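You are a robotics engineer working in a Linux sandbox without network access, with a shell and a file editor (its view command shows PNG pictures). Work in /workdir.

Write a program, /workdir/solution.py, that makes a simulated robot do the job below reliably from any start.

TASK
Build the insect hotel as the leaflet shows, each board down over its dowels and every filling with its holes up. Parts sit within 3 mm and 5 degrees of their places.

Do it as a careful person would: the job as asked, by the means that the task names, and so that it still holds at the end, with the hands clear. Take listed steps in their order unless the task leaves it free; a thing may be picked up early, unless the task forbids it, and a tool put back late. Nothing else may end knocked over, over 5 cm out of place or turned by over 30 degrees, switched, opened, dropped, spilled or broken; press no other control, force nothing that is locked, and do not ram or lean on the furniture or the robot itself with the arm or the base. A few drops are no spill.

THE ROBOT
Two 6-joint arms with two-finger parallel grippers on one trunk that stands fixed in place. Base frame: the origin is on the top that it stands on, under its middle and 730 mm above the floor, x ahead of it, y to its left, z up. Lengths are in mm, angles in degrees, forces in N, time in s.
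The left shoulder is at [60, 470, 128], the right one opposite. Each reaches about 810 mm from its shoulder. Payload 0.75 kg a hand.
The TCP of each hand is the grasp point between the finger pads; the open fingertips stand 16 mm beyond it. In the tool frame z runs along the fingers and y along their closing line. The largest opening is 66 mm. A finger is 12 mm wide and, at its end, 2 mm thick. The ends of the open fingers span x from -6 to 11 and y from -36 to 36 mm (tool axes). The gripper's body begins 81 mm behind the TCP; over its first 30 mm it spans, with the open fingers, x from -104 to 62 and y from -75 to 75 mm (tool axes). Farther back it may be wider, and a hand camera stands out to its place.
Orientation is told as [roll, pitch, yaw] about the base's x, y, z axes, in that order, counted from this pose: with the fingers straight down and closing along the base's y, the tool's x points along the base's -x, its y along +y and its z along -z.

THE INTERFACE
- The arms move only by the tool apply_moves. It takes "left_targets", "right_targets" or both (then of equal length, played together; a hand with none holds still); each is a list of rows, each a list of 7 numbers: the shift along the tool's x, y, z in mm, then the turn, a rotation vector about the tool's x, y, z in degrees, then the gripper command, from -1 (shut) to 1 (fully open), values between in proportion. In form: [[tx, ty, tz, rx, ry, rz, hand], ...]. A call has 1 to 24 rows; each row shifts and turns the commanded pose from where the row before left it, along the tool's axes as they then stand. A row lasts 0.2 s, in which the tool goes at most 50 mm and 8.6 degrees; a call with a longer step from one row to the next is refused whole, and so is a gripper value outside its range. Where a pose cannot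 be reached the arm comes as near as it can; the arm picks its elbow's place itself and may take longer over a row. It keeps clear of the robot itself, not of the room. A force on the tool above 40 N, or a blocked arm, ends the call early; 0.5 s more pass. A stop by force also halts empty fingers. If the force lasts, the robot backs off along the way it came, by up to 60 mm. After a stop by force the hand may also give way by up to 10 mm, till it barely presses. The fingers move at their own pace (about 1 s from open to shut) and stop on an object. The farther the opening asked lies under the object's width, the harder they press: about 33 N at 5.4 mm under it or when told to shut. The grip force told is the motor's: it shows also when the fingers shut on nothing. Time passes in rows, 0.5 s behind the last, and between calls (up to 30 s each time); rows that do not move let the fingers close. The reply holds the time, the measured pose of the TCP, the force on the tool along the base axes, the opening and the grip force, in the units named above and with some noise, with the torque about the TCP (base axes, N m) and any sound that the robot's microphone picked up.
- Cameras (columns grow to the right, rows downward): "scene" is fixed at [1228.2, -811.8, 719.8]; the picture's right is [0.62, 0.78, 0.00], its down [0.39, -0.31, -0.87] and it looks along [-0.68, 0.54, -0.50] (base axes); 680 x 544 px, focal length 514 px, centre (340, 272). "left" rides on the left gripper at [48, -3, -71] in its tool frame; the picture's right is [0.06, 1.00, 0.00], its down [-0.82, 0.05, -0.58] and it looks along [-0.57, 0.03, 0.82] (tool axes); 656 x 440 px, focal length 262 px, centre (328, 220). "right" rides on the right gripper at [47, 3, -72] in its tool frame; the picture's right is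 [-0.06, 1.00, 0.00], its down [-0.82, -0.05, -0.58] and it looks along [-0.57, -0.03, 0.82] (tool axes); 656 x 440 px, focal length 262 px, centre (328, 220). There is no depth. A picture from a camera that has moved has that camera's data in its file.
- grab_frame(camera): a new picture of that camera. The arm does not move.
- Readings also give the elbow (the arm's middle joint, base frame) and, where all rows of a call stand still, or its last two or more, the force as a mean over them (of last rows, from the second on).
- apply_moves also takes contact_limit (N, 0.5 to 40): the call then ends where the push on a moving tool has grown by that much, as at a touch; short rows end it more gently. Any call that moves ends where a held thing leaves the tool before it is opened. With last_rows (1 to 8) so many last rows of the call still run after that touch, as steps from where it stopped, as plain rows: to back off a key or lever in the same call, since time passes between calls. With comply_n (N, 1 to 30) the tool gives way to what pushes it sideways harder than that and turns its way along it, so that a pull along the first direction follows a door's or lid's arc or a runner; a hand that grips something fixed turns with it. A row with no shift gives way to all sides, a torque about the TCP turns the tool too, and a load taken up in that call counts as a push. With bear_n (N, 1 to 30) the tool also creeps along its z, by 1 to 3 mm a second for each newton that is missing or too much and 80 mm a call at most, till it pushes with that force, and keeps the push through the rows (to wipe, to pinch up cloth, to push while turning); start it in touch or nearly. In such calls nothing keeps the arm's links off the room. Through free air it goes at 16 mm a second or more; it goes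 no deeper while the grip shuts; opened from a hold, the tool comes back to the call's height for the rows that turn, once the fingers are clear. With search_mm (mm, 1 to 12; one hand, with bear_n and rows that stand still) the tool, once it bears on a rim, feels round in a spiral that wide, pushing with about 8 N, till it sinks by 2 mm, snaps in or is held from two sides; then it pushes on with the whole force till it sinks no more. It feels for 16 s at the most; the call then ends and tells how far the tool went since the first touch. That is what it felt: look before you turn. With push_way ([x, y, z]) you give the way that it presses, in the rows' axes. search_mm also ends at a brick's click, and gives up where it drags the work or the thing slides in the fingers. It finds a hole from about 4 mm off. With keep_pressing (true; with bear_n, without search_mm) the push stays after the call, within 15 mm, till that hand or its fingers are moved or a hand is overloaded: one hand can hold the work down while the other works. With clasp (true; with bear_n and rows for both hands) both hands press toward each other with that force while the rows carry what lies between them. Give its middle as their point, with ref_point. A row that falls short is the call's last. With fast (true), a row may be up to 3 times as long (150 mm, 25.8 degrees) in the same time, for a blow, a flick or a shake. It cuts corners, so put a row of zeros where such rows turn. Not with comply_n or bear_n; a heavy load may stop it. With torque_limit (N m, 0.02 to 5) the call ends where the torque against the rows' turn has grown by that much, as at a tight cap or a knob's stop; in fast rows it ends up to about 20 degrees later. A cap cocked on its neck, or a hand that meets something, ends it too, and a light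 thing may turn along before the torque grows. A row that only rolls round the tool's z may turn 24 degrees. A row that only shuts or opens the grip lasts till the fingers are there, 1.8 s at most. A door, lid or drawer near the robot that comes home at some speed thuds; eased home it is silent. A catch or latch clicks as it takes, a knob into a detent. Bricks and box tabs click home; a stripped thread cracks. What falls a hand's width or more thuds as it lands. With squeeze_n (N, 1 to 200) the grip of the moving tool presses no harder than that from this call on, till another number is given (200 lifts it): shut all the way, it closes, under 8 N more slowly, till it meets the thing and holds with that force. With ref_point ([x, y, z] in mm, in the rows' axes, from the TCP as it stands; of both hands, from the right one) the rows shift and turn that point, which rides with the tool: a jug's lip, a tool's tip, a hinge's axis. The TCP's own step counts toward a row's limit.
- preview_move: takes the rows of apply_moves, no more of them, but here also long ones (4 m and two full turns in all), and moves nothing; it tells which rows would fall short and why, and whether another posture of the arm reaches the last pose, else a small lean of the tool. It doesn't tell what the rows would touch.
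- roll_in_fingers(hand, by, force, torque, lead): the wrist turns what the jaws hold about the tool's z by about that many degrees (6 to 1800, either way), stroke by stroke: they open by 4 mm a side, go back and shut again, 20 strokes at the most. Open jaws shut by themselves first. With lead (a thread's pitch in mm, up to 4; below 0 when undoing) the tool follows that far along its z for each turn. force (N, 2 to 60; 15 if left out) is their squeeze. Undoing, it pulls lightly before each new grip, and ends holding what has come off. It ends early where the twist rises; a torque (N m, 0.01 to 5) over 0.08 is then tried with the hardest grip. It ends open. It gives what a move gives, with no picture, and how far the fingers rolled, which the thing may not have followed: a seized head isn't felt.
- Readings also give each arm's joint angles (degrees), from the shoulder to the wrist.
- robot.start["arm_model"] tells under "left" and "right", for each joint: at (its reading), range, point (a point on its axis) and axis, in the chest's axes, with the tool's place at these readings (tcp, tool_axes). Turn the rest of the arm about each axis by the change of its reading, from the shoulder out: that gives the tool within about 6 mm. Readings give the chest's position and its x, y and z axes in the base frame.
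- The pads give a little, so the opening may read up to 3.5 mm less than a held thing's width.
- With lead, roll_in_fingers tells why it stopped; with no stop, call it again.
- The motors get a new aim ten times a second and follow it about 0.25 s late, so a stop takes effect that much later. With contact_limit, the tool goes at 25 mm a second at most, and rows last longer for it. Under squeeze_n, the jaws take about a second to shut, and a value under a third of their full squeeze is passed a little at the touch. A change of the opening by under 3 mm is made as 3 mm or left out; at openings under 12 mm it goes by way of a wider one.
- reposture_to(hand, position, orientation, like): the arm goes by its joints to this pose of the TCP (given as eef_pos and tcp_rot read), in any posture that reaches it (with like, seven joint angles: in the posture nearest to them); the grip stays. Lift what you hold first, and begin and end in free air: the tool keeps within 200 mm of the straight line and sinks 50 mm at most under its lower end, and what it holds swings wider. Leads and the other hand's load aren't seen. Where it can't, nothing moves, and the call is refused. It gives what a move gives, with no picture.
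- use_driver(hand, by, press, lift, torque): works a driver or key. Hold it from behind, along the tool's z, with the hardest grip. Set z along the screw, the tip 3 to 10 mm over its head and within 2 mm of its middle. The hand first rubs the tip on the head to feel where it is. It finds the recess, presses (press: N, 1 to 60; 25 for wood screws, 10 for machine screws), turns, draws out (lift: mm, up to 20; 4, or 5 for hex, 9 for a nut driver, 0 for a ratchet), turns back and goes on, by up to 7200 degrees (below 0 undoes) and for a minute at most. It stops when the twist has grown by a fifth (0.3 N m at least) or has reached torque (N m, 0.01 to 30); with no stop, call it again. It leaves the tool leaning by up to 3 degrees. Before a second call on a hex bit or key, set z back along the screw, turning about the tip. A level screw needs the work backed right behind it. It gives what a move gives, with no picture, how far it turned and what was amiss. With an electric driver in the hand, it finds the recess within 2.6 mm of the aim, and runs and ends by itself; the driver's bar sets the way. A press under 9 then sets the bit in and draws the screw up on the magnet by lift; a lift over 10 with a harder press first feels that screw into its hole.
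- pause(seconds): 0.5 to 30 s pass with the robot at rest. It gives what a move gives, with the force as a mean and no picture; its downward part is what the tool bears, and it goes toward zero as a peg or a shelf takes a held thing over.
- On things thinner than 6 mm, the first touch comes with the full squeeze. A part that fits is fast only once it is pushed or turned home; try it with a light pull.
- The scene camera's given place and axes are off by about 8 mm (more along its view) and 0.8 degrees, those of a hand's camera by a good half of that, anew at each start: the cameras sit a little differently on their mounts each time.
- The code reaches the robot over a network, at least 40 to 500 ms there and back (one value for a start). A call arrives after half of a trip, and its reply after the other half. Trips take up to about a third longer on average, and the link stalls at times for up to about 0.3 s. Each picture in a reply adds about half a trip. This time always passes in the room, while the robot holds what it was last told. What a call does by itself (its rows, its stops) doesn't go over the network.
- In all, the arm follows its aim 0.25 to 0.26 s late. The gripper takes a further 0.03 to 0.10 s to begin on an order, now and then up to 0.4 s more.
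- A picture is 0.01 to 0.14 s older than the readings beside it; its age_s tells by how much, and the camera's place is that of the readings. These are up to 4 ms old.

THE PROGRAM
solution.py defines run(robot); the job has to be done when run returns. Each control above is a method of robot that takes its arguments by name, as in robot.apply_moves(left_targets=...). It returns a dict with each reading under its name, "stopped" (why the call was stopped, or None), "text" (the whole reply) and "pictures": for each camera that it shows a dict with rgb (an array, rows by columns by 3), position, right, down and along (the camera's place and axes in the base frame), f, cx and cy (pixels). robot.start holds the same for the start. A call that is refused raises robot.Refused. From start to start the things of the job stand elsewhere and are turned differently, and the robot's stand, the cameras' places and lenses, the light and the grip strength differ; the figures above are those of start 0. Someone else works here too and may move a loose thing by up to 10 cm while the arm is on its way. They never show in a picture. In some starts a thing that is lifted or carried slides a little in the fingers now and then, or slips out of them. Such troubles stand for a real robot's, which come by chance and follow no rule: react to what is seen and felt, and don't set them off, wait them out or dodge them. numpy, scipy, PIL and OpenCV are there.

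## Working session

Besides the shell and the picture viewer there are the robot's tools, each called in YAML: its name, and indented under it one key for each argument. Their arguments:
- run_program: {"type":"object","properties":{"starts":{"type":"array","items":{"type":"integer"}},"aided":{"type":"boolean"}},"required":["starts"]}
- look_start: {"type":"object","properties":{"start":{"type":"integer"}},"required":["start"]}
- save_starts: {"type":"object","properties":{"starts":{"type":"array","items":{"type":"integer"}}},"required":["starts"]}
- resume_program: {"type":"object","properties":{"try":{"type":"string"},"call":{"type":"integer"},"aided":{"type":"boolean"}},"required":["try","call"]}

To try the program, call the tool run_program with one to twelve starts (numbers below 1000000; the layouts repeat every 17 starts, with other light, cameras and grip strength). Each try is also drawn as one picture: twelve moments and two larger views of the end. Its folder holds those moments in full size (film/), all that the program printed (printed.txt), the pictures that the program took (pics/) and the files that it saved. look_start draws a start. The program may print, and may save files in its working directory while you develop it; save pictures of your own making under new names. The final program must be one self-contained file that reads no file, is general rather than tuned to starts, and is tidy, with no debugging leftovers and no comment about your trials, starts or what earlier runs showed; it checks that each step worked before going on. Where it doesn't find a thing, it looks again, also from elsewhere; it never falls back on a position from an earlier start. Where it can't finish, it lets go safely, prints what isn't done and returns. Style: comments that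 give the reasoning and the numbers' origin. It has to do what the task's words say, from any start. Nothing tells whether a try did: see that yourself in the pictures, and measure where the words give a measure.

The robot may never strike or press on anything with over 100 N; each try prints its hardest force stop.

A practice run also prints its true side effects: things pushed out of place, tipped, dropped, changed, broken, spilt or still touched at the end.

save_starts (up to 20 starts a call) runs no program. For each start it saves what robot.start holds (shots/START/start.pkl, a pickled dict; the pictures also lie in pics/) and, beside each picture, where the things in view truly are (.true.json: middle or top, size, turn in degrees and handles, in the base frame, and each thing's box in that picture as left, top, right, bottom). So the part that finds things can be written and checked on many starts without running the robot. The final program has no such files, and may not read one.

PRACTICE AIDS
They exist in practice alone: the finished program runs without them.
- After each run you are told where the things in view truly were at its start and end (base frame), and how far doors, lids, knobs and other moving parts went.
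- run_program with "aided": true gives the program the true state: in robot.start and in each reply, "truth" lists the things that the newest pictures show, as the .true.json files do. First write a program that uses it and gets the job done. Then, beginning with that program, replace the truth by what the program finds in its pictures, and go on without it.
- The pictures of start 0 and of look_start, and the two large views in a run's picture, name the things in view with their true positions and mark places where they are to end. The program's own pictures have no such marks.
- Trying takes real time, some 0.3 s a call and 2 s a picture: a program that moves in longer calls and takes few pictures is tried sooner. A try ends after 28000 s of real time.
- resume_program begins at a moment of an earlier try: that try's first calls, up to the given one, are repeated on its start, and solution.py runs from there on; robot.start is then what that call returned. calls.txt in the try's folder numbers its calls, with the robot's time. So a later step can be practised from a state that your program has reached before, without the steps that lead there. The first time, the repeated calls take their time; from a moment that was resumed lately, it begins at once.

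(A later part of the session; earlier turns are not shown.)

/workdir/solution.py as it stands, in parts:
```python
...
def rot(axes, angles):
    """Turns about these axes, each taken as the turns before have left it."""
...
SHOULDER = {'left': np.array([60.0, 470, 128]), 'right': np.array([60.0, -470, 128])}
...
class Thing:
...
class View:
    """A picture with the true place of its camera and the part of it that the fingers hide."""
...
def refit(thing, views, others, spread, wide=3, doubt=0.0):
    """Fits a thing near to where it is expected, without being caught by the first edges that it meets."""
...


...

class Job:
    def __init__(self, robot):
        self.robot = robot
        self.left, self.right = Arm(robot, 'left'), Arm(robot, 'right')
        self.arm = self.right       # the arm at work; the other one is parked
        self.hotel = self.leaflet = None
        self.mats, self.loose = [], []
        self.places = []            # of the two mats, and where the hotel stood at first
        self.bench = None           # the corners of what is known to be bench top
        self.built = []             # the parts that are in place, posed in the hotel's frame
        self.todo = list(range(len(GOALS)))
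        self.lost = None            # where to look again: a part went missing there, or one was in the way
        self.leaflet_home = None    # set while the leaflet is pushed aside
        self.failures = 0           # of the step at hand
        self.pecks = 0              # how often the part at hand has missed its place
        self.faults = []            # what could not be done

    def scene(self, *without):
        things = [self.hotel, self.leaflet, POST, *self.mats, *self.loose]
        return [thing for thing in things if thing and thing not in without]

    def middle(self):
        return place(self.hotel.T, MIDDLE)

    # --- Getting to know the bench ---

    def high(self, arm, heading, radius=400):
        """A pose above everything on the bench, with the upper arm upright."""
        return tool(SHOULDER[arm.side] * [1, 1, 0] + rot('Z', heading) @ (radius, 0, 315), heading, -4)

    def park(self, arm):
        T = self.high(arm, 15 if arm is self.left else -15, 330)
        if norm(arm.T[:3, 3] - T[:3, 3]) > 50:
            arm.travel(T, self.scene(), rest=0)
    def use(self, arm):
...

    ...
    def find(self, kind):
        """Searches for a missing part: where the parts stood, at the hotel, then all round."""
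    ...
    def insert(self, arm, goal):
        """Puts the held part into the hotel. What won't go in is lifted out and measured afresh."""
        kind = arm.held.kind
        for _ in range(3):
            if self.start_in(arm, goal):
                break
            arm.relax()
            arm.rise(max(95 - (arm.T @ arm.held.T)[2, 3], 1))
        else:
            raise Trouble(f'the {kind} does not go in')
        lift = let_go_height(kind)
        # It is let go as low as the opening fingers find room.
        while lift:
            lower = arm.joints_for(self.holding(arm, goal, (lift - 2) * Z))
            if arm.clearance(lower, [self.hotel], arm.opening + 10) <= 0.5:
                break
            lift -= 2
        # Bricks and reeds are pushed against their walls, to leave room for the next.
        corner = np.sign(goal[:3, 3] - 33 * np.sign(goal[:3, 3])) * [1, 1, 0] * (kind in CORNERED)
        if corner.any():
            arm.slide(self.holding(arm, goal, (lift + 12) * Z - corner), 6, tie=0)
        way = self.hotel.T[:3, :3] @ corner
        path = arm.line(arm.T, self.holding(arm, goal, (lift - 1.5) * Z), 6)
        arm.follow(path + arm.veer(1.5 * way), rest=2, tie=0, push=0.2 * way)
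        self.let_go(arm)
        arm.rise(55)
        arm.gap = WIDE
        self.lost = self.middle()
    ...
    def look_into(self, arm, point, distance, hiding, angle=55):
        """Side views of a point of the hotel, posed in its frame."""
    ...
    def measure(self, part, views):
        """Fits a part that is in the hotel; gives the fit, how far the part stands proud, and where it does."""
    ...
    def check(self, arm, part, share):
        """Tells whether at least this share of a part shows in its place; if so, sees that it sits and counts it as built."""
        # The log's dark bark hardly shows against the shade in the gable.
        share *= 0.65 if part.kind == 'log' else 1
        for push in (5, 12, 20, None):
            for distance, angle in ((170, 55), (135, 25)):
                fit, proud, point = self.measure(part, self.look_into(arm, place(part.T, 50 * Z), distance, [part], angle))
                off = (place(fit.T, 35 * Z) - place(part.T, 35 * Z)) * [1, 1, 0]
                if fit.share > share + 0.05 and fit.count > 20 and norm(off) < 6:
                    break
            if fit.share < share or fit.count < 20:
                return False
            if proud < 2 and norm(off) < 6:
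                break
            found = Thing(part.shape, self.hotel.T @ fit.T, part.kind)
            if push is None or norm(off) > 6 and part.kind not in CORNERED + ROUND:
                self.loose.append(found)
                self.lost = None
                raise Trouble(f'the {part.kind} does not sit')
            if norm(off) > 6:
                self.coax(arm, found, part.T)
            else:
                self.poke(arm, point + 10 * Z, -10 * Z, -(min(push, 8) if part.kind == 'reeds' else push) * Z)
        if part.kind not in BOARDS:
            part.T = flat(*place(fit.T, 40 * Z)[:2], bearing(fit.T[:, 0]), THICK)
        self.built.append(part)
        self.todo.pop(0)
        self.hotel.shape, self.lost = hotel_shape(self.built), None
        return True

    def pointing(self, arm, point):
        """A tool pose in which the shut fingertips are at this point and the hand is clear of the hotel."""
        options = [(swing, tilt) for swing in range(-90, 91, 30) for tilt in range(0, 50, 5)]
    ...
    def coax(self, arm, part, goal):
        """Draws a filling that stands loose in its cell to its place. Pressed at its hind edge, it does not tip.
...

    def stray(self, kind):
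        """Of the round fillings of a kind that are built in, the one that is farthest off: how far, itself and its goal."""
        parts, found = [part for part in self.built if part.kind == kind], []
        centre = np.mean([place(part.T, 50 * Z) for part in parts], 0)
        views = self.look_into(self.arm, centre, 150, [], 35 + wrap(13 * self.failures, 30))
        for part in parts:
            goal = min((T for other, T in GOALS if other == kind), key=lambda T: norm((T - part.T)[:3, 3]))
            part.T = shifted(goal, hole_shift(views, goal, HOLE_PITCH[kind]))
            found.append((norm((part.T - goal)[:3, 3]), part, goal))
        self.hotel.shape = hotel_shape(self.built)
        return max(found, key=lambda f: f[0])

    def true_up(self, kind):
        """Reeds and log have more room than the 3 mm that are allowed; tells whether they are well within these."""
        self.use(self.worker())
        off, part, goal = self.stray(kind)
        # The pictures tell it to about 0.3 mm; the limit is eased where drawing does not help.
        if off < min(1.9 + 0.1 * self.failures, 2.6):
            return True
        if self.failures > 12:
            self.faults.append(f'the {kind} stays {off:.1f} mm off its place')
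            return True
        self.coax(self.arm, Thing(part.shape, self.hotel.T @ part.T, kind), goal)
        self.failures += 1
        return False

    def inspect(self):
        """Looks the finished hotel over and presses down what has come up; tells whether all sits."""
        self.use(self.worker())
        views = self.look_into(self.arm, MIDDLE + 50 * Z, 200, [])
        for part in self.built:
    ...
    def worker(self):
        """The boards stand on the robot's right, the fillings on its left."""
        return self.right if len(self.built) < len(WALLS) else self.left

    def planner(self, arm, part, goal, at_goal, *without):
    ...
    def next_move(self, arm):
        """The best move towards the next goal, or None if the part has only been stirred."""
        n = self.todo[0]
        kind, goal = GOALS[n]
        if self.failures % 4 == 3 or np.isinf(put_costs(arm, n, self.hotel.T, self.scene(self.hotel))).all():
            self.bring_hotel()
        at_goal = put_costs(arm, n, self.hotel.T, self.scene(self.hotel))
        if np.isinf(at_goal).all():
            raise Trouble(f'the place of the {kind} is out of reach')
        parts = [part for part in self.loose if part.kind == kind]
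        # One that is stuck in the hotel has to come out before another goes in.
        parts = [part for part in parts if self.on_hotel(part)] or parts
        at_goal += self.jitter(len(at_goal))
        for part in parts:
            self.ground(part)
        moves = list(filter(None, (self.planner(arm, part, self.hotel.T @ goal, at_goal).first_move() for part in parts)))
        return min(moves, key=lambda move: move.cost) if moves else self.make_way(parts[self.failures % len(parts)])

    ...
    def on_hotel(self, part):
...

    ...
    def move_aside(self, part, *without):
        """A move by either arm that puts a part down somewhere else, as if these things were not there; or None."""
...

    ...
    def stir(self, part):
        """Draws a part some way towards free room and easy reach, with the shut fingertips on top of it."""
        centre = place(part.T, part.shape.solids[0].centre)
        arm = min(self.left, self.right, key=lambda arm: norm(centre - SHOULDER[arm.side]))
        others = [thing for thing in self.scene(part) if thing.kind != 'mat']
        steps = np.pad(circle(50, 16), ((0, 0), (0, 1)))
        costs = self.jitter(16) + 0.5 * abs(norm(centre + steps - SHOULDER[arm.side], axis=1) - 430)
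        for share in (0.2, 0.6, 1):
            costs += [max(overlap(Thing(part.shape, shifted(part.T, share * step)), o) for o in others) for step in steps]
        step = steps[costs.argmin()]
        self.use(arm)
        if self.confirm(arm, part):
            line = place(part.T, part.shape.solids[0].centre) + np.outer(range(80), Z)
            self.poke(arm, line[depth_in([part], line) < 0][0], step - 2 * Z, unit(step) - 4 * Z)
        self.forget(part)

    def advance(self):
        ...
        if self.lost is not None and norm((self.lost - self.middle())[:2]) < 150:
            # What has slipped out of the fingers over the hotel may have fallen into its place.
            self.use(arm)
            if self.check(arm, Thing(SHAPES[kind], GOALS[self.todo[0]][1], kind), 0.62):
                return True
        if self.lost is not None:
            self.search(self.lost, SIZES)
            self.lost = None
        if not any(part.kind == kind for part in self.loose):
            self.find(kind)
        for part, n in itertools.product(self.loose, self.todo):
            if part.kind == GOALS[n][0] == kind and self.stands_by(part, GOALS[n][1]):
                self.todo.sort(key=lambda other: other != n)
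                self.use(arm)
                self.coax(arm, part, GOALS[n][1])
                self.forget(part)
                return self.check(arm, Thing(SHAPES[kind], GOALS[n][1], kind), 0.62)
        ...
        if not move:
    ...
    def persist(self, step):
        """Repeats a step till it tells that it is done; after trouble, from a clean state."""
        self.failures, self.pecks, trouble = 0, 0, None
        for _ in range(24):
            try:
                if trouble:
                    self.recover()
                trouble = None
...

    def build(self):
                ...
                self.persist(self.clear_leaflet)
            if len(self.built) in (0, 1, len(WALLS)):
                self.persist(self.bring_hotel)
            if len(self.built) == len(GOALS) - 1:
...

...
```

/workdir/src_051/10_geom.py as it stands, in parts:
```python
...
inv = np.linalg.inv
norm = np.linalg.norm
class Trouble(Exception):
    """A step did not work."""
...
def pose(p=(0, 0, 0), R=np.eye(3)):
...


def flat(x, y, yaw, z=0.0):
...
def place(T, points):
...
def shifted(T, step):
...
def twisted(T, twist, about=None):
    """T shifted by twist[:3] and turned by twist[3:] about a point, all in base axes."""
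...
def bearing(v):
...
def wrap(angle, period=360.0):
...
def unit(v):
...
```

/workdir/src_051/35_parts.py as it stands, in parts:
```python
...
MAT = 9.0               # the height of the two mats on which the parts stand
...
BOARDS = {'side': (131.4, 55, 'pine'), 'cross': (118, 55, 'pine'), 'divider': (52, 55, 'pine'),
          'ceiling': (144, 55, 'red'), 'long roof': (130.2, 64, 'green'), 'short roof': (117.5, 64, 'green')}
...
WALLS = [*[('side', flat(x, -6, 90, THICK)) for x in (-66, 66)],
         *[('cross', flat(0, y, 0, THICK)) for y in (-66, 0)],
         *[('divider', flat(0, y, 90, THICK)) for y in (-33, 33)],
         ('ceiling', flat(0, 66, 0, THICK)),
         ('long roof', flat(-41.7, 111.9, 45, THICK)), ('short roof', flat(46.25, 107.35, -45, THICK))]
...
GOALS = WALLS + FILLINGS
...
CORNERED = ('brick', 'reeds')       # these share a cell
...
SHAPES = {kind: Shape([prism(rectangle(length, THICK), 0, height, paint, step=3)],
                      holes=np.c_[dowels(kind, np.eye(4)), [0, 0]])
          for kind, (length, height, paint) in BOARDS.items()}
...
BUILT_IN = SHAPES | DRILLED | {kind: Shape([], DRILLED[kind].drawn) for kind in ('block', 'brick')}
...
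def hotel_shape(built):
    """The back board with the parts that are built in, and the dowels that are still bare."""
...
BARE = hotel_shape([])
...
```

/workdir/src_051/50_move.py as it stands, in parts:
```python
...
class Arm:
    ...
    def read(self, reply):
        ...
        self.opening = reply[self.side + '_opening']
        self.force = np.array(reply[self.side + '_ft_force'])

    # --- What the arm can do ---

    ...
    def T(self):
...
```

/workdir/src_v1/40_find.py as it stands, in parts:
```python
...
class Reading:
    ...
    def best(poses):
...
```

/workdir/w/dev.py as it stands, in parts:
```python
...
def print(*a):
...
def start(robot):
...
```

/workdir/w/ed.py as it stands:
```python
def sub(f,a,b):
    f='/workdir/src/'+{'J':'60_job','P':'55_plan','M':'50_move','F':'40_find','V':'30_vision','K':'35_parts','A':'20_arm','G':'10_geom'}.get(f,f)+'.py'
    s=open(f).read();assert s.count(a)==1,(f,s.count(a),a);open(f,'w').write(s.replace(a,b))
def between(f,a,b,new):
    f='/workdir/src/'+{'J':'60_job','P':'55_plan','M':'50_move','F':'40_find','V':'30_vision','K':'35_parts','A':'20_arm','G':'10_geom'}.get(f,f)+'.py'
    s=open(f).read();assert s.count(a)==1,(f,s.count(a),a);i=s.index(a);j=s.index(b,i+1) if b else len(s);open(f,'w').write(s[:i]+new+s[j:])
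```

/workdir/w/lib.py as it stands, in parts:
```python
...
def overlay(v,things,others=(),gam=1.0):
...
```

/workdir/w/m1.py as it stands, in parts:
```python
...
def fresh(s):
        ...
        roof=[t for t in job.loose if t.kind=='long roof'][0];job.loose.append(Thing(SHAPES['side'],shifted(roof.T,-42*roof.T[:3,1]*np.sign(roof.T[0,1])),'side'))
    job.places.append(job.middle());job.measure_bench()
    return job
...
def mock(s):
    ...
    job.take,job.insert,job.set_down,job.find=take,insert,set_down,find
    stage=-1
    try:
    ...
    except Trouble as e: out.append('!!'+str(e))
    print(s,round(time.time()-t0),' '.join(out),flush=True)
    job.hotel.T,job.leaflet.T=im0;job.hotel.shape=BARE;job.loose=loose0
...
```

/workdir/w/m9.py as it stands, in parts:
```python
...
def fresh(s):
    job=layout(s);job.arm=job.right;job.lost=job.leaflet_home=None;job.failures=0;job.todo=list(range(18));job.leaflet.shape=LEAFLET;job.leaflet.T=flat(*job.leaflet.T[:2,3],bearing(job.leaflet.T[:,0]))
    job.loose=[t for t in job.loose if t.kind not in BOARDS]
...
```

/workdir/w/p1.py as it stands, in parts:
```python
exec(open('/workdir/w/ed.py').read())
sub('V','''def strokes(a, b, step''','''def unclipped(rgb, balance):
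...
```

```bash
cd /workdir && export OMP_NUM_THREADS=1 OPENBLAS_NUM_THREADS=1 && grep -n "clock" experiment.py w/mk.sh w/*.py | head -5; grep -n "\.read(" src/*.py; cat > /tmp/e.py <<'E'
exec(open('/workdir/w/ed.py').read())
sub('M',"""        self.force = np.array(reply[self.side + '_ft_force'])
""","""        self.force = np.array(reply[self.side + '_ft_force'])
        self.clock = reply['clock']
""")
sub('J',"""        self.faults = []            # what could not be done
""","""        self.crowded = False        # set when a filling has found no room in the cell that it shares
        self.stand_in = None        # the other arm, while it builds in a part that has got to its side
        self.faults = []            # what could not be done
""")
sub('J',"""        else:
            raise Trouble(f'the {kind} does not go in')
""","""        else:
            self.crowded = kind in CORNERED
            raise Trouble(f'the {kind} does not go in')
""")
sub('J',"""        corner = np.sign(goal[:3, 3] - 33 * np.sign(goal[:3, 3])) * [1, 1, 0] * (kind in CORNERED)
""","""        corner = to_walls(goal) * (kind in CORNERED)
""")
sub('J',"""

class Job:
""",'''

def to_walls(goal):
    """The way from a cell's middle, 33 mm from the hotel's axes, to the walls at which this filling stands."""
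    return np.sign(goal[:3, 3] - 33 * np.sign(goal[:3, 3])) * [1, 1, 0]


class Job:
''')
sub('J',"""    def stray(self, kind):
""",'''    def make_room(self, arm, kind):
        """Draws the fillings of a kind that are in their cell back against its walls, so that the next one fits."""
        self.use(arm)
        goals = [T for n, (other, T) in enumerate(GOALS) if other == kind and n not in self.todo]
        for part in [part for part in self.built if part.kind == kind]:
            goal = min(goals, key=lambda T: norm((T - part.T)[:3, 3]))
            views, fits = self.look_into(arm, place(goal, 50 * Z), 160, [], 35 + wrap(13 * self.failures, 30)), []
            # One row of holes may be taken for the next, so the fit starts from several places.
            for gap in (0, 4, 8, 12):
                part.T = shifted(goal, -gap * unit(to_walls(goal)))
                fits.append(self.measure(part, views)[0])
            miss = place(max(fits, key=lambda fit: fit.worth).T - goal, 50 * Z) * [1, 1, 0]
            part.T = goal
            # Two bricks have 2 mm to spare, hardly more than the pictures tell; round bundles nudge each other aside.
            if kind == 'brick' or norm(miss) > 2.5:
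                self.coax(arm, Thing(part.shape, self.hotel.T @ shifted(goal, miss), kind), shifted(goal, 2 * to_walls(goal)))
        self.hotel.shape, self.crowded = hotel_shape(self.built), False

    def stray(self, kind):
''')
sub('J',"""        return self.right if len(self.built) < len(WALLS) else self.left
""","""        return self.stand_in or (self.right if len(self.built) < len(WALLS) else self.left)

    def nearer(self, point):
        return min(self.left, self.right, key=lambda arm: norm(point - SHOULDER[arm.side]))
""")
sub('J',"""        arm = min(self.left, self.right, key=lambda arm: norm(centre - SHOULDER[arm.side]))
""","""        arm = self.nearer(centre)
""")
sub('J','''"""The best move towards the next goal, or None if the part has only been stirred."""''','''"""The best move towards the next goal, or None if the part has only been stirred or left to the other arm."""''')
sub('J',"""        self.failures += 1
        move = self.move_aside(part)
""","""        self.failures += 1
        if self.nearer(part.T[:3, 3]) is not self.worker() and not self.on_hotel(part) and self.failures % 3 != 0:
            # What has got to the other arm's side is left to that arm; now and then it is moved instead.
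            self.stand_in = self.nearer(part.T[:3, 3])
            return None
        move = self.move_aside(part)
""")
sub('J',"""        if not any(part.kind == kind for part in self.loose):
            self.find(kind)
""","""        if self.crowded:
            self.make_room(arm, kind)
        if not any(part.kind == kind for part in self.loose):
            self.find(kind)
""")
sub('J','''        """Repeats a step till it tells that it is done; after trouble, from a clean state."""
        self.failures, self.pecks, trouble = 0, 0, None
        for _ in range(24):
''','''        """Repeats a step till it tells that it is done; after trouble, from a clean state."""
        self.failures, self.pecks, self.stand_in, trouble = 0, 0, None, None
        # A part takes a minute or two; what has not worked in twenty is given up.
        end = self.arm.clock + 1200
        for _ in itertools.takewhile(lambda _: self.arm.clock < end, range(24)):
''')
sub('J',"""            if len(self.built) in (0, 1, len(WALLS)):
""","""            if len(self.built) in (0, 1, len(WALLS)) or self.stand_in:
""")
E
python3 /tmp/e.py && cat src/*.py > solution.py && python3 -m py_compile solution.py && awk 'length>130' solution.py
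f=$(grep -o "w/[a-z0-9_]*\.py" w/mall.sh | head -1); echo $f; grep -n "^def place" -A4 src/10_geom.py; grep -n "^GOALS" -A14 src/35_parts.py; grep -n "def view" -A14 src/50_move.py
python3 - "$f" <<'E'
import sys
s=open(sys.argv[1]).read()
s=s.replace("job.failures=0;job.todo","job.failures=0;job.crowded=False;job.stand_in=None;job.left.clock=job.right.clock=0;job.faults=[];job.todo")
open(sys.argv[1],'w').write(s)
i=s.index("    stage=-1");j=s.index("    print(s,round")
s=s[:i]+'''    job.use=lambda arm:setattr(job,'arm',arm);job.recover=lambda:None
    tk=job.take;job.take=lambda arm,*a:(tk(arm,*a),out.__setitem__(-1,arm.side[0].upper()+':'+out[-1]))
    job.loose=[t for t in job.loose if t.kind not in BOARDS]
    for n in range(9): job.p=Thing(SHAPES[GOALS[n][0]],None,GOALS[n][0]);insert(None,GOALS[n][1])
    job.hotel.T=flat(488,62,101,job.hotel.T[2,3])@pose((0,-44.8,0))
    b=[t for t in job.loose if t.kind=='block'][0];b.T=flat(464,-265,-70,MAT)
    try:
        while len(job.built)<13:
            if job.stand_in: job.persist(job.bring_hotel)
            job.persist(job.advance);print(round(time.time()-t0),out,job.middle(),bearing(job.hotel.T[:,0]),flush=True)
    except Trouble as e: out.append('!!'+str(e))
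'''+s[j:]
open('/workdir/w/mock541.py','w').write(s)
E
(timeout 100 python3 w/mock541.py 14 > /tmp/m541.txt 2>&1 &)
cat > w/t539.py <<'E'
exec(open('/workdir/w/lib.py').read())
d='/workdir/runs/051_start539/pics/'
H=flat(444,26,112,6)@pose((0,-44.8,0))
def load(n):
    j=json.load(open(d+f'{n}_left.json'));pic=dict(rgb=np.array(Image.open(d+f'{n}_left.png').convert('RGB')),f=j['f'],cx=328,cy=220)
    return View(pic,pose(j['position'],np.array([j['right'],j['down'],j['along']]).T))
goal=min((T for k,T in GOALS if k=='brick'),key=lambda T:norm((H@T)[:2,3]-(473,1)))
part=Thing(SHAPES['brick'],goal,'brick');job=Job.__new__(Job);job.built=[Thing(SHAPES[k],T,k) for k,T in GOALS[:11]]+[part]
views=[];ims=[]
for n in (1004,1006):
    v=load(n);hotel=Thing(hotel_shape(job.built[:-1]),H,'hotel');best=None
    rng=np.random.default_rng(0)
    for k in range(12):
        f=refit(Thing(hotel.shape,shifted(H,rng.normal(0,6,3)*(k>0)),'hotel'),[v],[],(6,6,6,3,3,3))
        if not best or f.worth>best.worth: best=f
    print(n,best.share,best.count);v.T=inv(best.T)@v.T;views.append(v)
fits=[]
for gap in (0,4,8,12):
    part.T=shifted(goal,-gap*unit(to_walls(goal)));f=job.measure(part,views)[0];fits.append(f);print(gap,place(f.T-goal,50*Z),f.worth,f.share,f.count,to_walls(goal))
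b=max(fits,key=lambda f:f.worth)
cv2.imwrite('/workdir/w/t.png',np.hstack([cv2.resize(overlay(v,[Thing(hotel.shape,np.eye(4)),Thing(BUILT_IN['brick'],b.T)])[:300,130:530],None,fx=2,fy=2) for v in views])[...,::-1])
E
timeout 60 python3 w/t539.py; sleep 10; cat /tmp/m541.txt
```

```text
w/base.py:56:        if s.v: print(d[0],'cmd',s.cp.round(1),'err',(p-s.cp).round(1),Rot.from_matrix(R@s.cR.T).as_rotvec(degrees=True).round(1),'F',L[d+'_ft_force'],'op',L[d+'_opening'],L[d+'_finger_force'],'t',L['clock'],L['stopped'] or '')
w/dev.py:27:            Spy.last=r=getattr(s.r,name)(**k);Spy.n+=1;Spy.t=r.get('clock',Spy.t)
w/dev.py:29:            extra=[l for l in r['text'].split('\n') if not l.startswith(('left_','right_','clock','chest','taken')) and 'joints allow' not in l and l not in Spy.said];Spy.said.update(l for l in extra if 'hardest' in l)
w/dev.py:93:    if robot.start.get('clock',9)<0.1 and len(robot.start.get('pictures',{}))==3: return Job(spy),True
src/50_move.py:47:        self.read(robot.start)
src/50_move.py:120:                self.read(reply)
w/m1.py
65:def place(T, points):
66-    return np.asarray(points, float) @ T[:3, :3].T + T[:3, 3]
67-
68-
69-def shifted(T, step):
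24:GOALS = WALLS + FILLINGS
25-BETWEEN = ('cross', 'divider', 'block', 'brick', 'reeds', 'log')       # these go in between walls
26-CORNERED = ('brick', 'reeds')       # these share a cell
27-BASE = [[(-79.4, -77.8), (79.4, -77.8), (79.4, 69.5), (-79.4, 69.5)],
28-        [(-79.9, 52), (79.9, 52), (97.6, 69.5), (0, 167.4), (-97.6, 69.5)]]
29-BASE_OUTLINE = np.array([BASE[0][0], BASE[0][1], *BASE[1][1:], BASE[1][0]])
30-MIDDLE = np.array([0, 32, 0])       # of the smallest circle round the back board
31-
32-
33-def dowels(kind, T):
34-    """A board's two dowels stand 13 mm from its ends."""
35-    return place(T, np.outer([-1, 1], X) * (BOARDS[kind][0] / 2 - 13))[:, :2]
36-
37-
38-def dowel(at):
267:    def view(self, picture, q, opening):
268-        T = self.pose_at(q)
269-        view = View(picture, T @ self.mount, self.balance)
270-        for hull in FINGER_HULLS:
271-            for points in both_fingers(hull, opening):
272-                view.hide(place(T, points))
273-        return view
274-
275-    def look(self):
276-        return self.view(*self.snap())
277-
278-    def vantage(self, target, distance, things, swing=0, tilt=0, spin=0):
279-        """The pose nearest to the wish from which the target shows just above the fingertips."""
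280-        wishes = itertools.product((0, 8, 16, 24, 32, 40), (1, 0.6, 0.2), (1, 1.25, 1.6, 2))
281-        for more, part, times in sorted(wishes, key=lambda w: w[0] + 30 * (1 - w[1]) + 60 * (w[2] - 1)):
1004 0.22900763358778625 393
1006 0.20984455958549222 386
Traceback (most recent call last):
  File "/workdir/w/mock541.py", line 49, in <module>
    for s in map(int,sys.argv[1:]): mock(s)
                                    ~~~~^^^
  File "/workdir/w/mock541.py", line 43, in mock
    job.persist(job.advance);print(round(time.time()-t0),out,job.middle(),bearing(job.hotel.T[:,0]),flush=True)
    ~~~~~~~~~~~^^^^^^^^^^^^^
  File "/workdir/src/60_job.py", line 1009, in persist
    if step():
       ~~~~^^
  File "/workdir/src/60_job.py", line 956, in advance
    move = self.next_move(arm)
  File "/workdir/src/60_job.py", line 870, in next_move
    self.ground(part)
    ~~~~~~~~~~~^^^^^^
  File "/workdir/src/60_job.py", line 878, in ground
    sunk = max(-foot[:, 2].min(), depth_in(self.mats, foot).max())
                                  ~~~~~~~~^^^^^^^^^^^^^^^^^
  File "/workdir/src/30_vision.py", line 102, in depth_in
    local = place(inv(thing.T), points)
                      ^^^^^^^
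AttributeError: 'NoneType' object has no attribute 'T'
grep: experiment.py: No such file or directory
Traceback (most recent call last):
  File "/workdir/w/t539.py", line 19, in <module>
    part.T=shifted(goal,-gap*unit(to_walls(goal)));f=job.measure(part,views)[0];fits.append(f);print(gap,place(f.T-goal,50*Z),f.worth,f.share,f.count,to_walls(goal))
                                                     ~~~~~~~~~~~^^^^^^^^^^^^
  File "/workdir/src/60_job.py", line 547, in measure
    return fit, proud.max(), place(self.hotel.T, top[proud > proud.max() - 1.5].mean(0))
                                   ^^^^^^^^^^
AttributeError: 'Job' object has no attribute 'hotel'. Did you mean: 'hover'?
```

View /workdir/w/t.png

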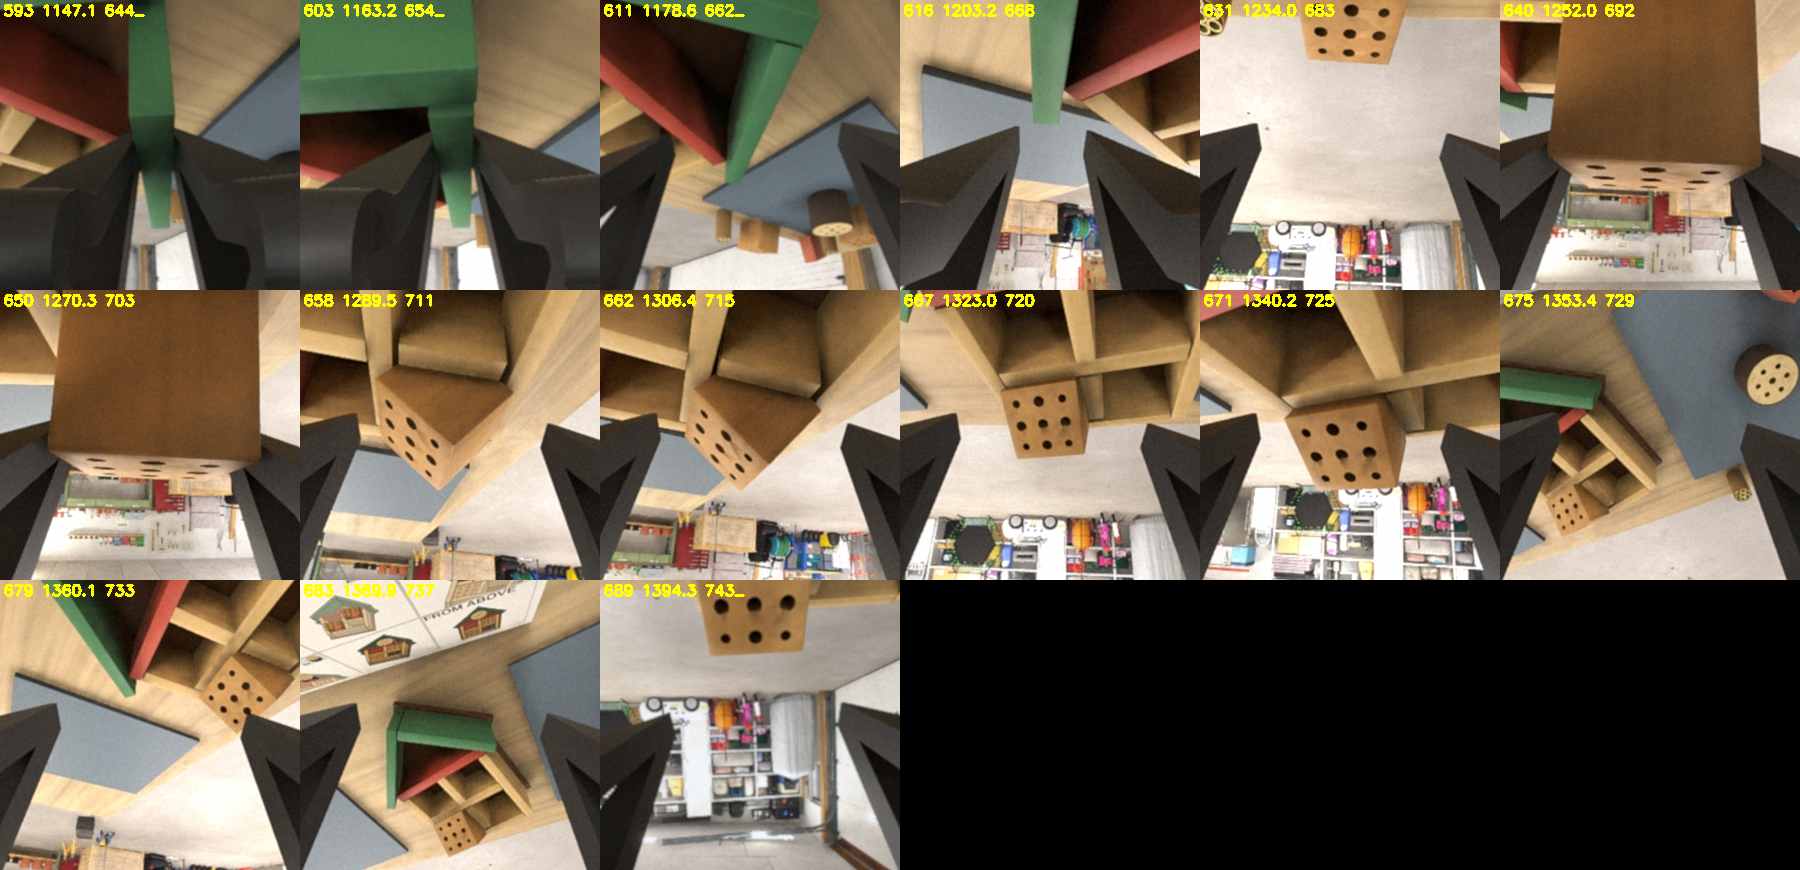

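```bash
cd /workdir && export OMP_NUM_THREADS=1 OPENBLAS_NUM_THREADS=1 && grep -n "self.mats" src/*.py; sed -n 110,130p src/50_move.py
sed -i "s/^    job.use=lambda/    job.mats=[m for m in job.mats if m];job.use=lambda/" w/mock541.py
(timeout 100 python3 w/mock541.py 14 > /tmp/m541.txt 2>&1 &)
python3 - <<'E'
s=open('/workdir/w/t539.py').read()
s=s.replace("views=[];","job.hotel=Thing(BARE,H);views=[];")
s=s.replace("for k in range(12):","for k in range(40):").replace("f=refit(Thing(hotel.shape,shifted(H,rng.normal(0,6,3)*(k>0)),'hotel'),[v],[],(6,6,6,3,3,3))","f=refit(Thing(hotel.shape,twisted(best.T if k>20 else H,rng.normal(0,1,6)*(14,14,5,2,2,6)*(.4 if k>20 else 1)),'hotel'),[v],[],(6,6,6,3,3,3))")
s=s.replace("best=f\n","best=f\n        if best.share>.65: H=best.T;break\n")
open('/workdir/w/t539.py','w').write(s)
E
timeout 60 python3 w/t539.py; sleep 12; cat /tmp/m541.txt
```

```text
src/60_job.py:21:        self.mats, self.loose = [], []
src/60_job.py:35:        things = [self.hotel, self.leaflet, POST, *self.mats, *self.loose]
src/60_job.py:139:                self.mats.append(found)
src/60_job.py:141:            for thing in self.mats:
src/60_job.py:166:        self.mats, self.places[2:] = [], [self.middle()]
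src/60_job.py:322:        for mat in self.mats:
src/60_job.py:878:        sunk = max(-foot[:, 2].min(), depth_in(self.mats, foot).max())
            size = twist_to(here, limb(self.side, aim)[2])
            # A row may go 50 mm and 8.6 degrees.
            parts = int(max(norm(size[:3]) / 44, norm(size[3:]) / 7.5, abs(aim - self.aim).max() / 9)) + 1
            for q in np.linspace(self.aim, aim, parts + 1)[1:]:
                there = limb(self.side, q)[2]
                rows.append([*map(float, offset(here, there)), float(2 * self.gap / WIDE - 1)])
                here = there
            self.aim = np.array(aim)
        for first in range(0, len(rows), 24):
            try:
                reply = self.robot.apply_moves(**{self.side + '_targets': rows[first:first + 24]}, **options)
                self.read(reply)
                stopped = reply['stopped'] or ('out of reach' if 'out of reach' in reply['text'] else None)
            except self.robot.Refused as refusal:
                stopped = f'refused: {refusal}'
            if stopped:
                self.way, self.aim = np.zeros(6), self.q.copy()
                raise Trouble(f'the {self.side} arm stopped: {stopped}')

    def follow(self, path, rest=1, tie=1.0, push=None):
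        """Leads the joints along a path, commanding each ahead by its play and by what a push needs.
1004 0.38618925831202044 391
1006 0.340153452685422 391
0 [ 0.53 -1.65 15.6 ] -22.146215345549923 0.1953125 128 [ 0. -1. -0.]
4 [-0.    5.14  4.42] -26.068470217663158 0.10084033613445378 119 [ 0. -1. -0.]
8 [-0.27  7.08 -6.18] -23.62799836873421 0.09259259259259259 108 [ 0. -1. -0.]
12 [ 1.51 11.51 17.5 ] -19.41342703445611 0.24193548387096775 124 [ 0. -1. -0.]
/workdir/src/55_plan.py:196: RuntimeWarning: overflow encountered in multiply
  return self.plan.cell * cv2.distanceTransform(mask, cv2.DIST_L2, 5) - self.plan.cell / 2
1 ['L:bl40'] [500.56  64.44   0.  ] 101.0
6 ['L:bl40', '<Hl 10/10 t40 w12>', 'R:bl25'] [460.56 -25.56   0.  ] 41.00000000000002
15 ['L:bl40', '<Hl 10/10 t40 w12>', 'R:bl25', '<Hl 15/15 t20 w12>', 'L:br19'] [480.56 114.44   0.  ] 41.00000000000002
15 ['L:bl40', '<Hl 10/10 t40 w12>', 'R:bl25', '<Hl 15/15 t20 w12>', 'L:br19', 'L:br28'] [480.56 114.44   0.  ] 41.00000000000002
14 15 L:bl40 <Hl 10/10 t40 w12> R:bl25 <Hl 15/15 t20 w12> L:br19 L:br28
```

View /workdir/w/t.png

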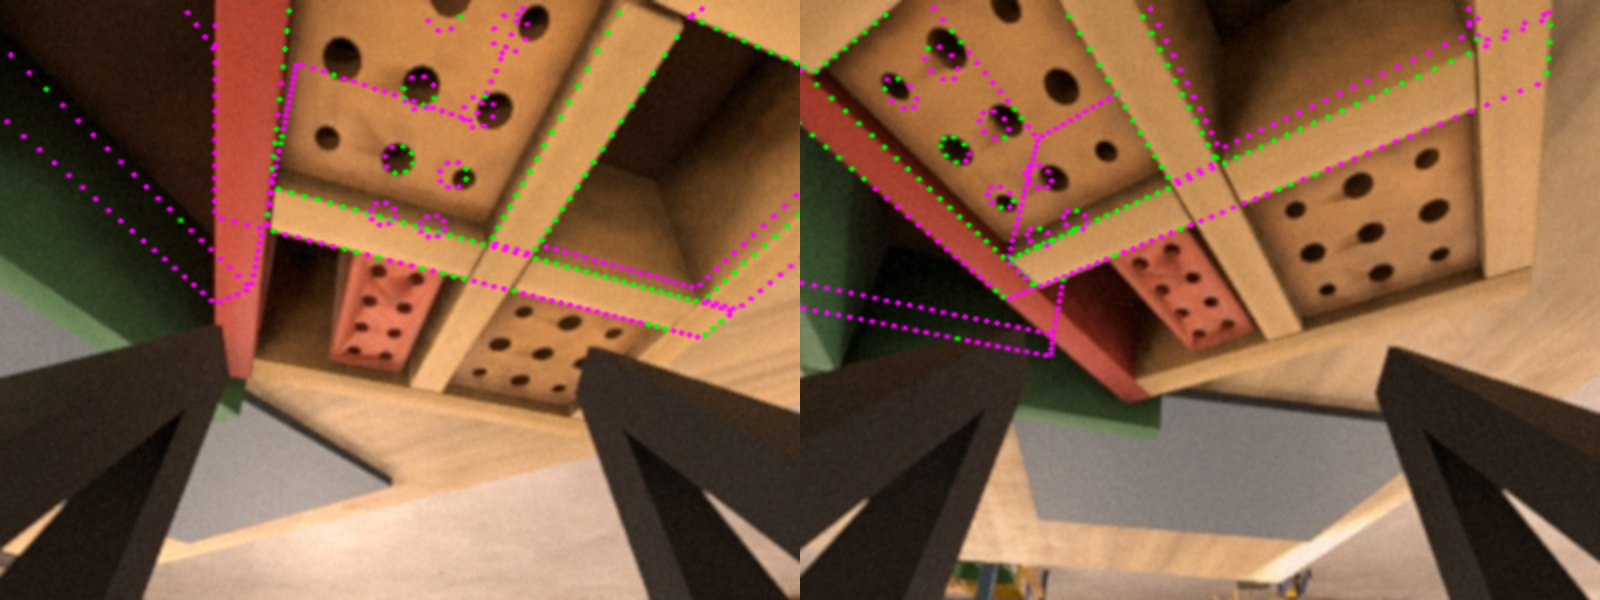

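```bash
cd /workdir && export OMP_NUM_THREADS=1 OPENBLAS_NUM_THREADS=1 && sed -n 134,142p src/60_job.py; python3 - <<'E'
s=open('/workdir/w/t539.py').read()
s=s.replace("job.hotel=Thing(BARE,H);","job.hotel=Thing(BARE,H);H0=H;")
s=s.replace("    print(n,best.share,best.count)","""    if best.share<.6:
        best=max((refit(Thing(hotel.shape,best.T@pose((x*np.sign(goal[0,3]),0,0)),'hotel'),[v],[],(4,4,4,2,2,2)) for x in (60,63,66,69,72)),key=lambda f:f.worth);H=best.T
    print(n,best.share,best.count)""")
open('/workdir/w/t539.py','w').write(s)
E
timeout 60 python3 w/t539.py
```

```text
                arm.travel(T, self.scene() + self.clutter())
                views.append(arm.look())
            if count < 4 or count % 2 or not views:
                continue
            if mat is not None and (found := find_mat(views, centre, mat)):
                self.mats.append(found)
                mat, centre = None, found.T[:3, 3]
            for thing in self.mats:
                # The mats lie loose and may have been pushed.
1004 0.6332417582417582 728
1006 0.7001375515818432 727
0 [-0.65  3.89 -0.24] 18.484394057070674 0.7109375 128 [ 0. -1. -0.]
4 [-0.5   3.97 -0.07] 19.733726405456963 0.71875 128 [ 0. -1. -0.]
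8 [-0.45  3.98  0.01] 19.991430525629966 0.6953125 128 [ 0. -1. -0.]
12 [-0.18 13.99  0.04] -10.419027681928508 0.4296875 128 [ 0. -1. -0.]
```

View /workdir/w/t.png

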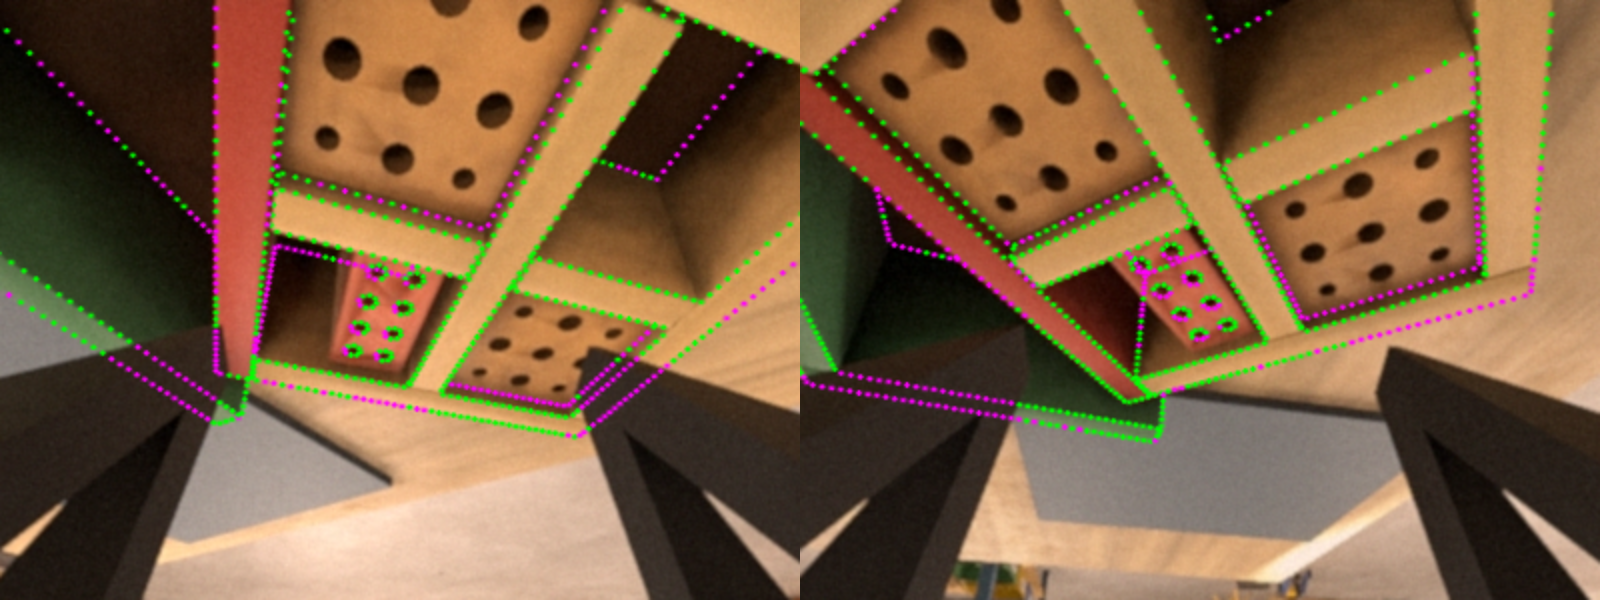

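```bash
cd /workdir && export OMP_NUM_THREADS=1 OPENBLAS_NUM_THREADS=1 && cat > /tmp/e.py <<'E'
exec(open('/workdir/w/ed.py').read())
sub('J',"""        self.hotel.shape, self.lost = hotel_shape(self.built), None
        return True
""","""        self.hotel.shape, self.lost = hotel_shape(self.built), None
        # A brick that stands off its wall by more than the 2 mm that two have to spare bars the way for the second.
        self.crowded = part.kind == 'brick' == GOALS[self.todo[0]][0] and off @ to_walls(goal) < -2
        return True
""")
sub('J',"""        share *= 0.65 if part.kind == 'log' else 1
""","""        share *= 0.65 if part.kind == 'log' else 1
        goal = part.T
""")
sub('J',"""            # Two bricks have 2 mm to spare, hardly more than the pictures tell; round bundles nudge each other aside.
""","""            # A brick has to be right at its wall, closer than the pictures tell; round bundles nudge each other aside.
""")
sub('J',"""        end = self.arm.clock + 1200
        for _ in itertools.takewhile(lambda _: self.arm.clock < end, range(24)):
""","""        end = self.clock() + 1200
        for _ in range(24):
            if self.clock() > end:
                break
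""")
sub('J',"""    # --- Getting to know the bench ---
""","""    def clock(self):
        return max(self.left.clock, self.right.clock)

    # --- Getting to know the bench ---
""")
sub('J',"# set when a filling has found no room in the cell that it shares","# set when the next filling has no room in the cell that it shares")
E
python3 /tmp/e.py && cat src/*.py > solution.py && python3 -m py_compile solution.py && awk 'length>130' solution.py
cat >> w/t539.py <<'E'
job.look_into=lambda *a:views;job.use=lambda a:None;job.failures=0;job.loose=[]
job.coax=lambda arm,p,g:print('coax',(inv(job.hotel.T)@p.T)[:3,3],'->',g[:3,3])
n=next(n for n,(k,T) in enumerate(GOALS) if T is goal);job.built.pop();job.todo=[n]+[m for m in range(11,18) if m!=n]
print(job.check(None,Thing(SHAPES['brick'],inv(H)@(H@goal)@pose(R=rot('Z',180)),'brick'),.5),job.crowded,job.todo,to_walls(inv(H)@(H@goal)))
job.make_room(None,'brick');print(job.crowded);job.make_room(None,'reeds')
print(pickle.load(open('/workdir/shots/0/start.pkl','rb'))['clock'],[to_walls(T).tolist() for k,T in GOALS if k in CORNERED])
E
timeout 60 python3 w/t539.py; timeout 60 python3 w/m1.py 3 2>&1 | tail -3; python3 -m pyflakes solution.py 2>&1 | head -3; diff clean_051.py solution.py
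```

```text
1004 0.6332417582417582 728
1006 0.7001375515818432 727
0 [-0.65  3.89 -0.24] 18.484394057070674 0.7109375 128 [ 0. -1. -0.]
4 [-0.5   3.97 -0.07] 19.733726405456963 0.71875 128 [ 0. -1. -0.]
8 [-0.45  3.98  0.01] 19.991430525629966 0.6953125 128 [ 0. -1. -0.]
12 [-0.18 13.99  0.04] -10.419027681928508 0.4296875 128 [ 0. -1. -0.]
True True [11, 13, 14, 15, 16, 17] [ 1. -1. -0.]
coax [-33.45  23.48  12.  ] -> [-33.   17.5  12. ]
False
0.0 [[0.0, 1.0, -0.0], [0.0, -1.0, -0.0], [-1.0, -1.0, -0.0], [-1.0, 1.0, -0.0], [1.0, -1.0, -0.0], [1.0, 1.0, -0.0]]
    local = place(inv(thing.T), points)
                      ^^^^^^^
AttributeError: 'NoneType' object has no attribute 'T'
python3.13: No module named pyflakes
1221a1222
>         self.clock = reply['clock']
1705a1707,1711
> def to_walls(goal):
>     """The way from a cell's middle, 33 mm from the hotel's axes, to the walls at which this filling stands."""
>     return np.sign(goal[:3, 3] - 33 * np.sign(goal[:3, 3])) * [1, 1, 0]
> 
> 
1720a1727,1728
>         self.crowded = False        # set when the next filling has no room in the cell that it shares
>         self.stand_in = None        # the other arm, while it builds in a part that has got to its side
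1729a1738,1740
>     def clock(self):
>         return max(self.left.clock, self.right.clock)
> 
2186a2198
>             self.crowded = kind in CORNERED
2196c2208
<         corner = np.sign(goal[:3, 3] - 33 * np.sign(goal[:3, 3])) * [1, 1, 0] * (kind in CORNERED)
---
>         corner = to_walls(goal) * (kind in CORNERED)
2240a2253
>         goal = part.T
2264a2278,2279
>         # A brick that stands off its wall by more than the 2 mm that two have to spare bars the way for the second.
>         self.crowded = part.kind == 'brick' == GOALS[self.todo[0]][0] and off @ to_walls(goal) < -2
2318a2334,2351
>     def make_room(self, arm, kind):
>         """Draws the fillings of a kind that are in their cell back against its walls, so that the next one fits."""
>         self.use(arm)
>         goals = [T for n, (other, T) in enumerate(GOALS) if other == kind and n not in self.todo]
>         for part in [part for part in self.built if part.kind == kind]:
>             goal = min(goals, key=lambda T: norm((T - part.T)[:3, 3]))
>             views, fits = self.look_into(arm, place(goal, 50 * Z), 160, [], 35 + wrap(13 * self.failures, 30)), []
>             # One row of holes may be taken for the next, so the fit starts from several places.
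>             for gap in (0, 4, 8, 12):
>                 part.T = shifted(goal, -gap * unit(to_walls(goal)))
>                 fits.append(self.measure(part, views)[0])
>             miss = place(max(fits, key=lambda fit: fit.worth).T - goal, 50 * Z) * [1, 1, 0]
>             part.T = goal
>             # A brick has to be right at its wall, closer than the pictures tell; round bundles nudge each other aside.
>             if kind == 'brick' or norm(miss) > 2.5:
>                 self.coax(arm, Thing(part.shape, self.hotel.T @ shifted(goal, miss), kind), shifted(goal, 2 * to_walls(goal)))
>         self.hotel.shape, self.crowded = hotel_shape(self.built), False
> 
2518c2551,2554
<         return self.right if len(self.built) < len(WALLS) else self.left
---
>         return self.stand_in or (self.right if len(self.built) < len(WALLS) else self.left)
> 
>     def nearer(self, point):
>         return min(self.left, self.right, key=lambda arm: norm(point - SHOULDER[arm.side]))
2524c2560
<         """The best move towards the next goal, or None if the part has only been stirred."""
---
>         """The best move towards the next goal, or None if the part has only been stirred or left to the other arm."""
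2567a2604,2607
>         if self.nearer(part.T[:3, 3]) is not self.worker() and not self.on_hotel(part) and self.failures % 3 != 0:
>             # What has got to the other arm's side is left to that arm; now and then it is moved instead.
>             self.stand_in = self.nearer(part.T[:3, 3])
>             return None
2580c2620
<         arm = min(self.left, self.right, key=lambda arm: norm(centre - SHOULDER[arm.side]))
---
>         arm = self.nearer(centre)
2607a2648,2649
>         if self.crowded:
>             self.make_room(arm, kind)
2662c2704,2706
<         self.failures, self.pecks, trouble = 0, 0, None
---
>         self.failures, self.pecks, self.stand_in, trouble = 0, 0, None, None
>         # A part takes a minute or two; what has not worked in twenty is given up.
>         end = self.clock() + 1200
2663a2708,2709
>             if self.clock() > end:
>                 break
2682c2728
<             if len(self.built) in (0, 1, len(WALLS)):
---
>             if len(self.built) in (0, 1, len(WALLS)) or self.stand_in:
```

```bash
cd /workdir && export OMP_NUM_THREADS=1 OPENBLAS_NUM_THREADS=1 && python3 - <<'E'
exec(open('/workdir/w/ed.py').read())
sub('J',"    return np.sign(goal[:3, 3] - 33 * np.sign(goal[:3, 3])) * [1, 1, 0]","    return np.sign(goal[:3, 3].round() - 33 * np.sign(goal[:3, 3])) * [1, 1, 0]")
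E
cat src/*.py > solution.py && python3 -m py_compile solution.py && awk 'length>130' solution.py; cp solution.py clean_052.py; cp -r src src_052
sed -i "s/^    job.places.append(job.middle())/    job.mats=[m for m in job.mats if m];job.places.append(job.middle())/" w/m1.py
(timeout 45 python3 w/m1.py 3 2>&1 | tail -1) & timeout 60 python3 w/t539.py | tail -4; wait
```

```text
True True [11, 13, 14, 15, 16, 17] [ 0. -1. -0.]
coax [-33.45  23.48  12.  ] -> [-33.   17.5  12. ]
False
0.0 [[0.0, 1.0, -0.0], [0.0, -1.0, -0.0], [-1.0, -1.0, -0.0], [-1.0, 1.0, -0.0], [1.0, -1.0, -0.0], [1.0, 1.0, -0.0]]
3 17 <Hr 7/7 t5 w32> si20 si20 cr30 cr10/5 di20 di21 ce20 lo20 sh20 <Hr 10/10 t5 w12> bl29 bl20 br30 br35 re20 re20 re41~ re20 re16~ re20 lo39
```

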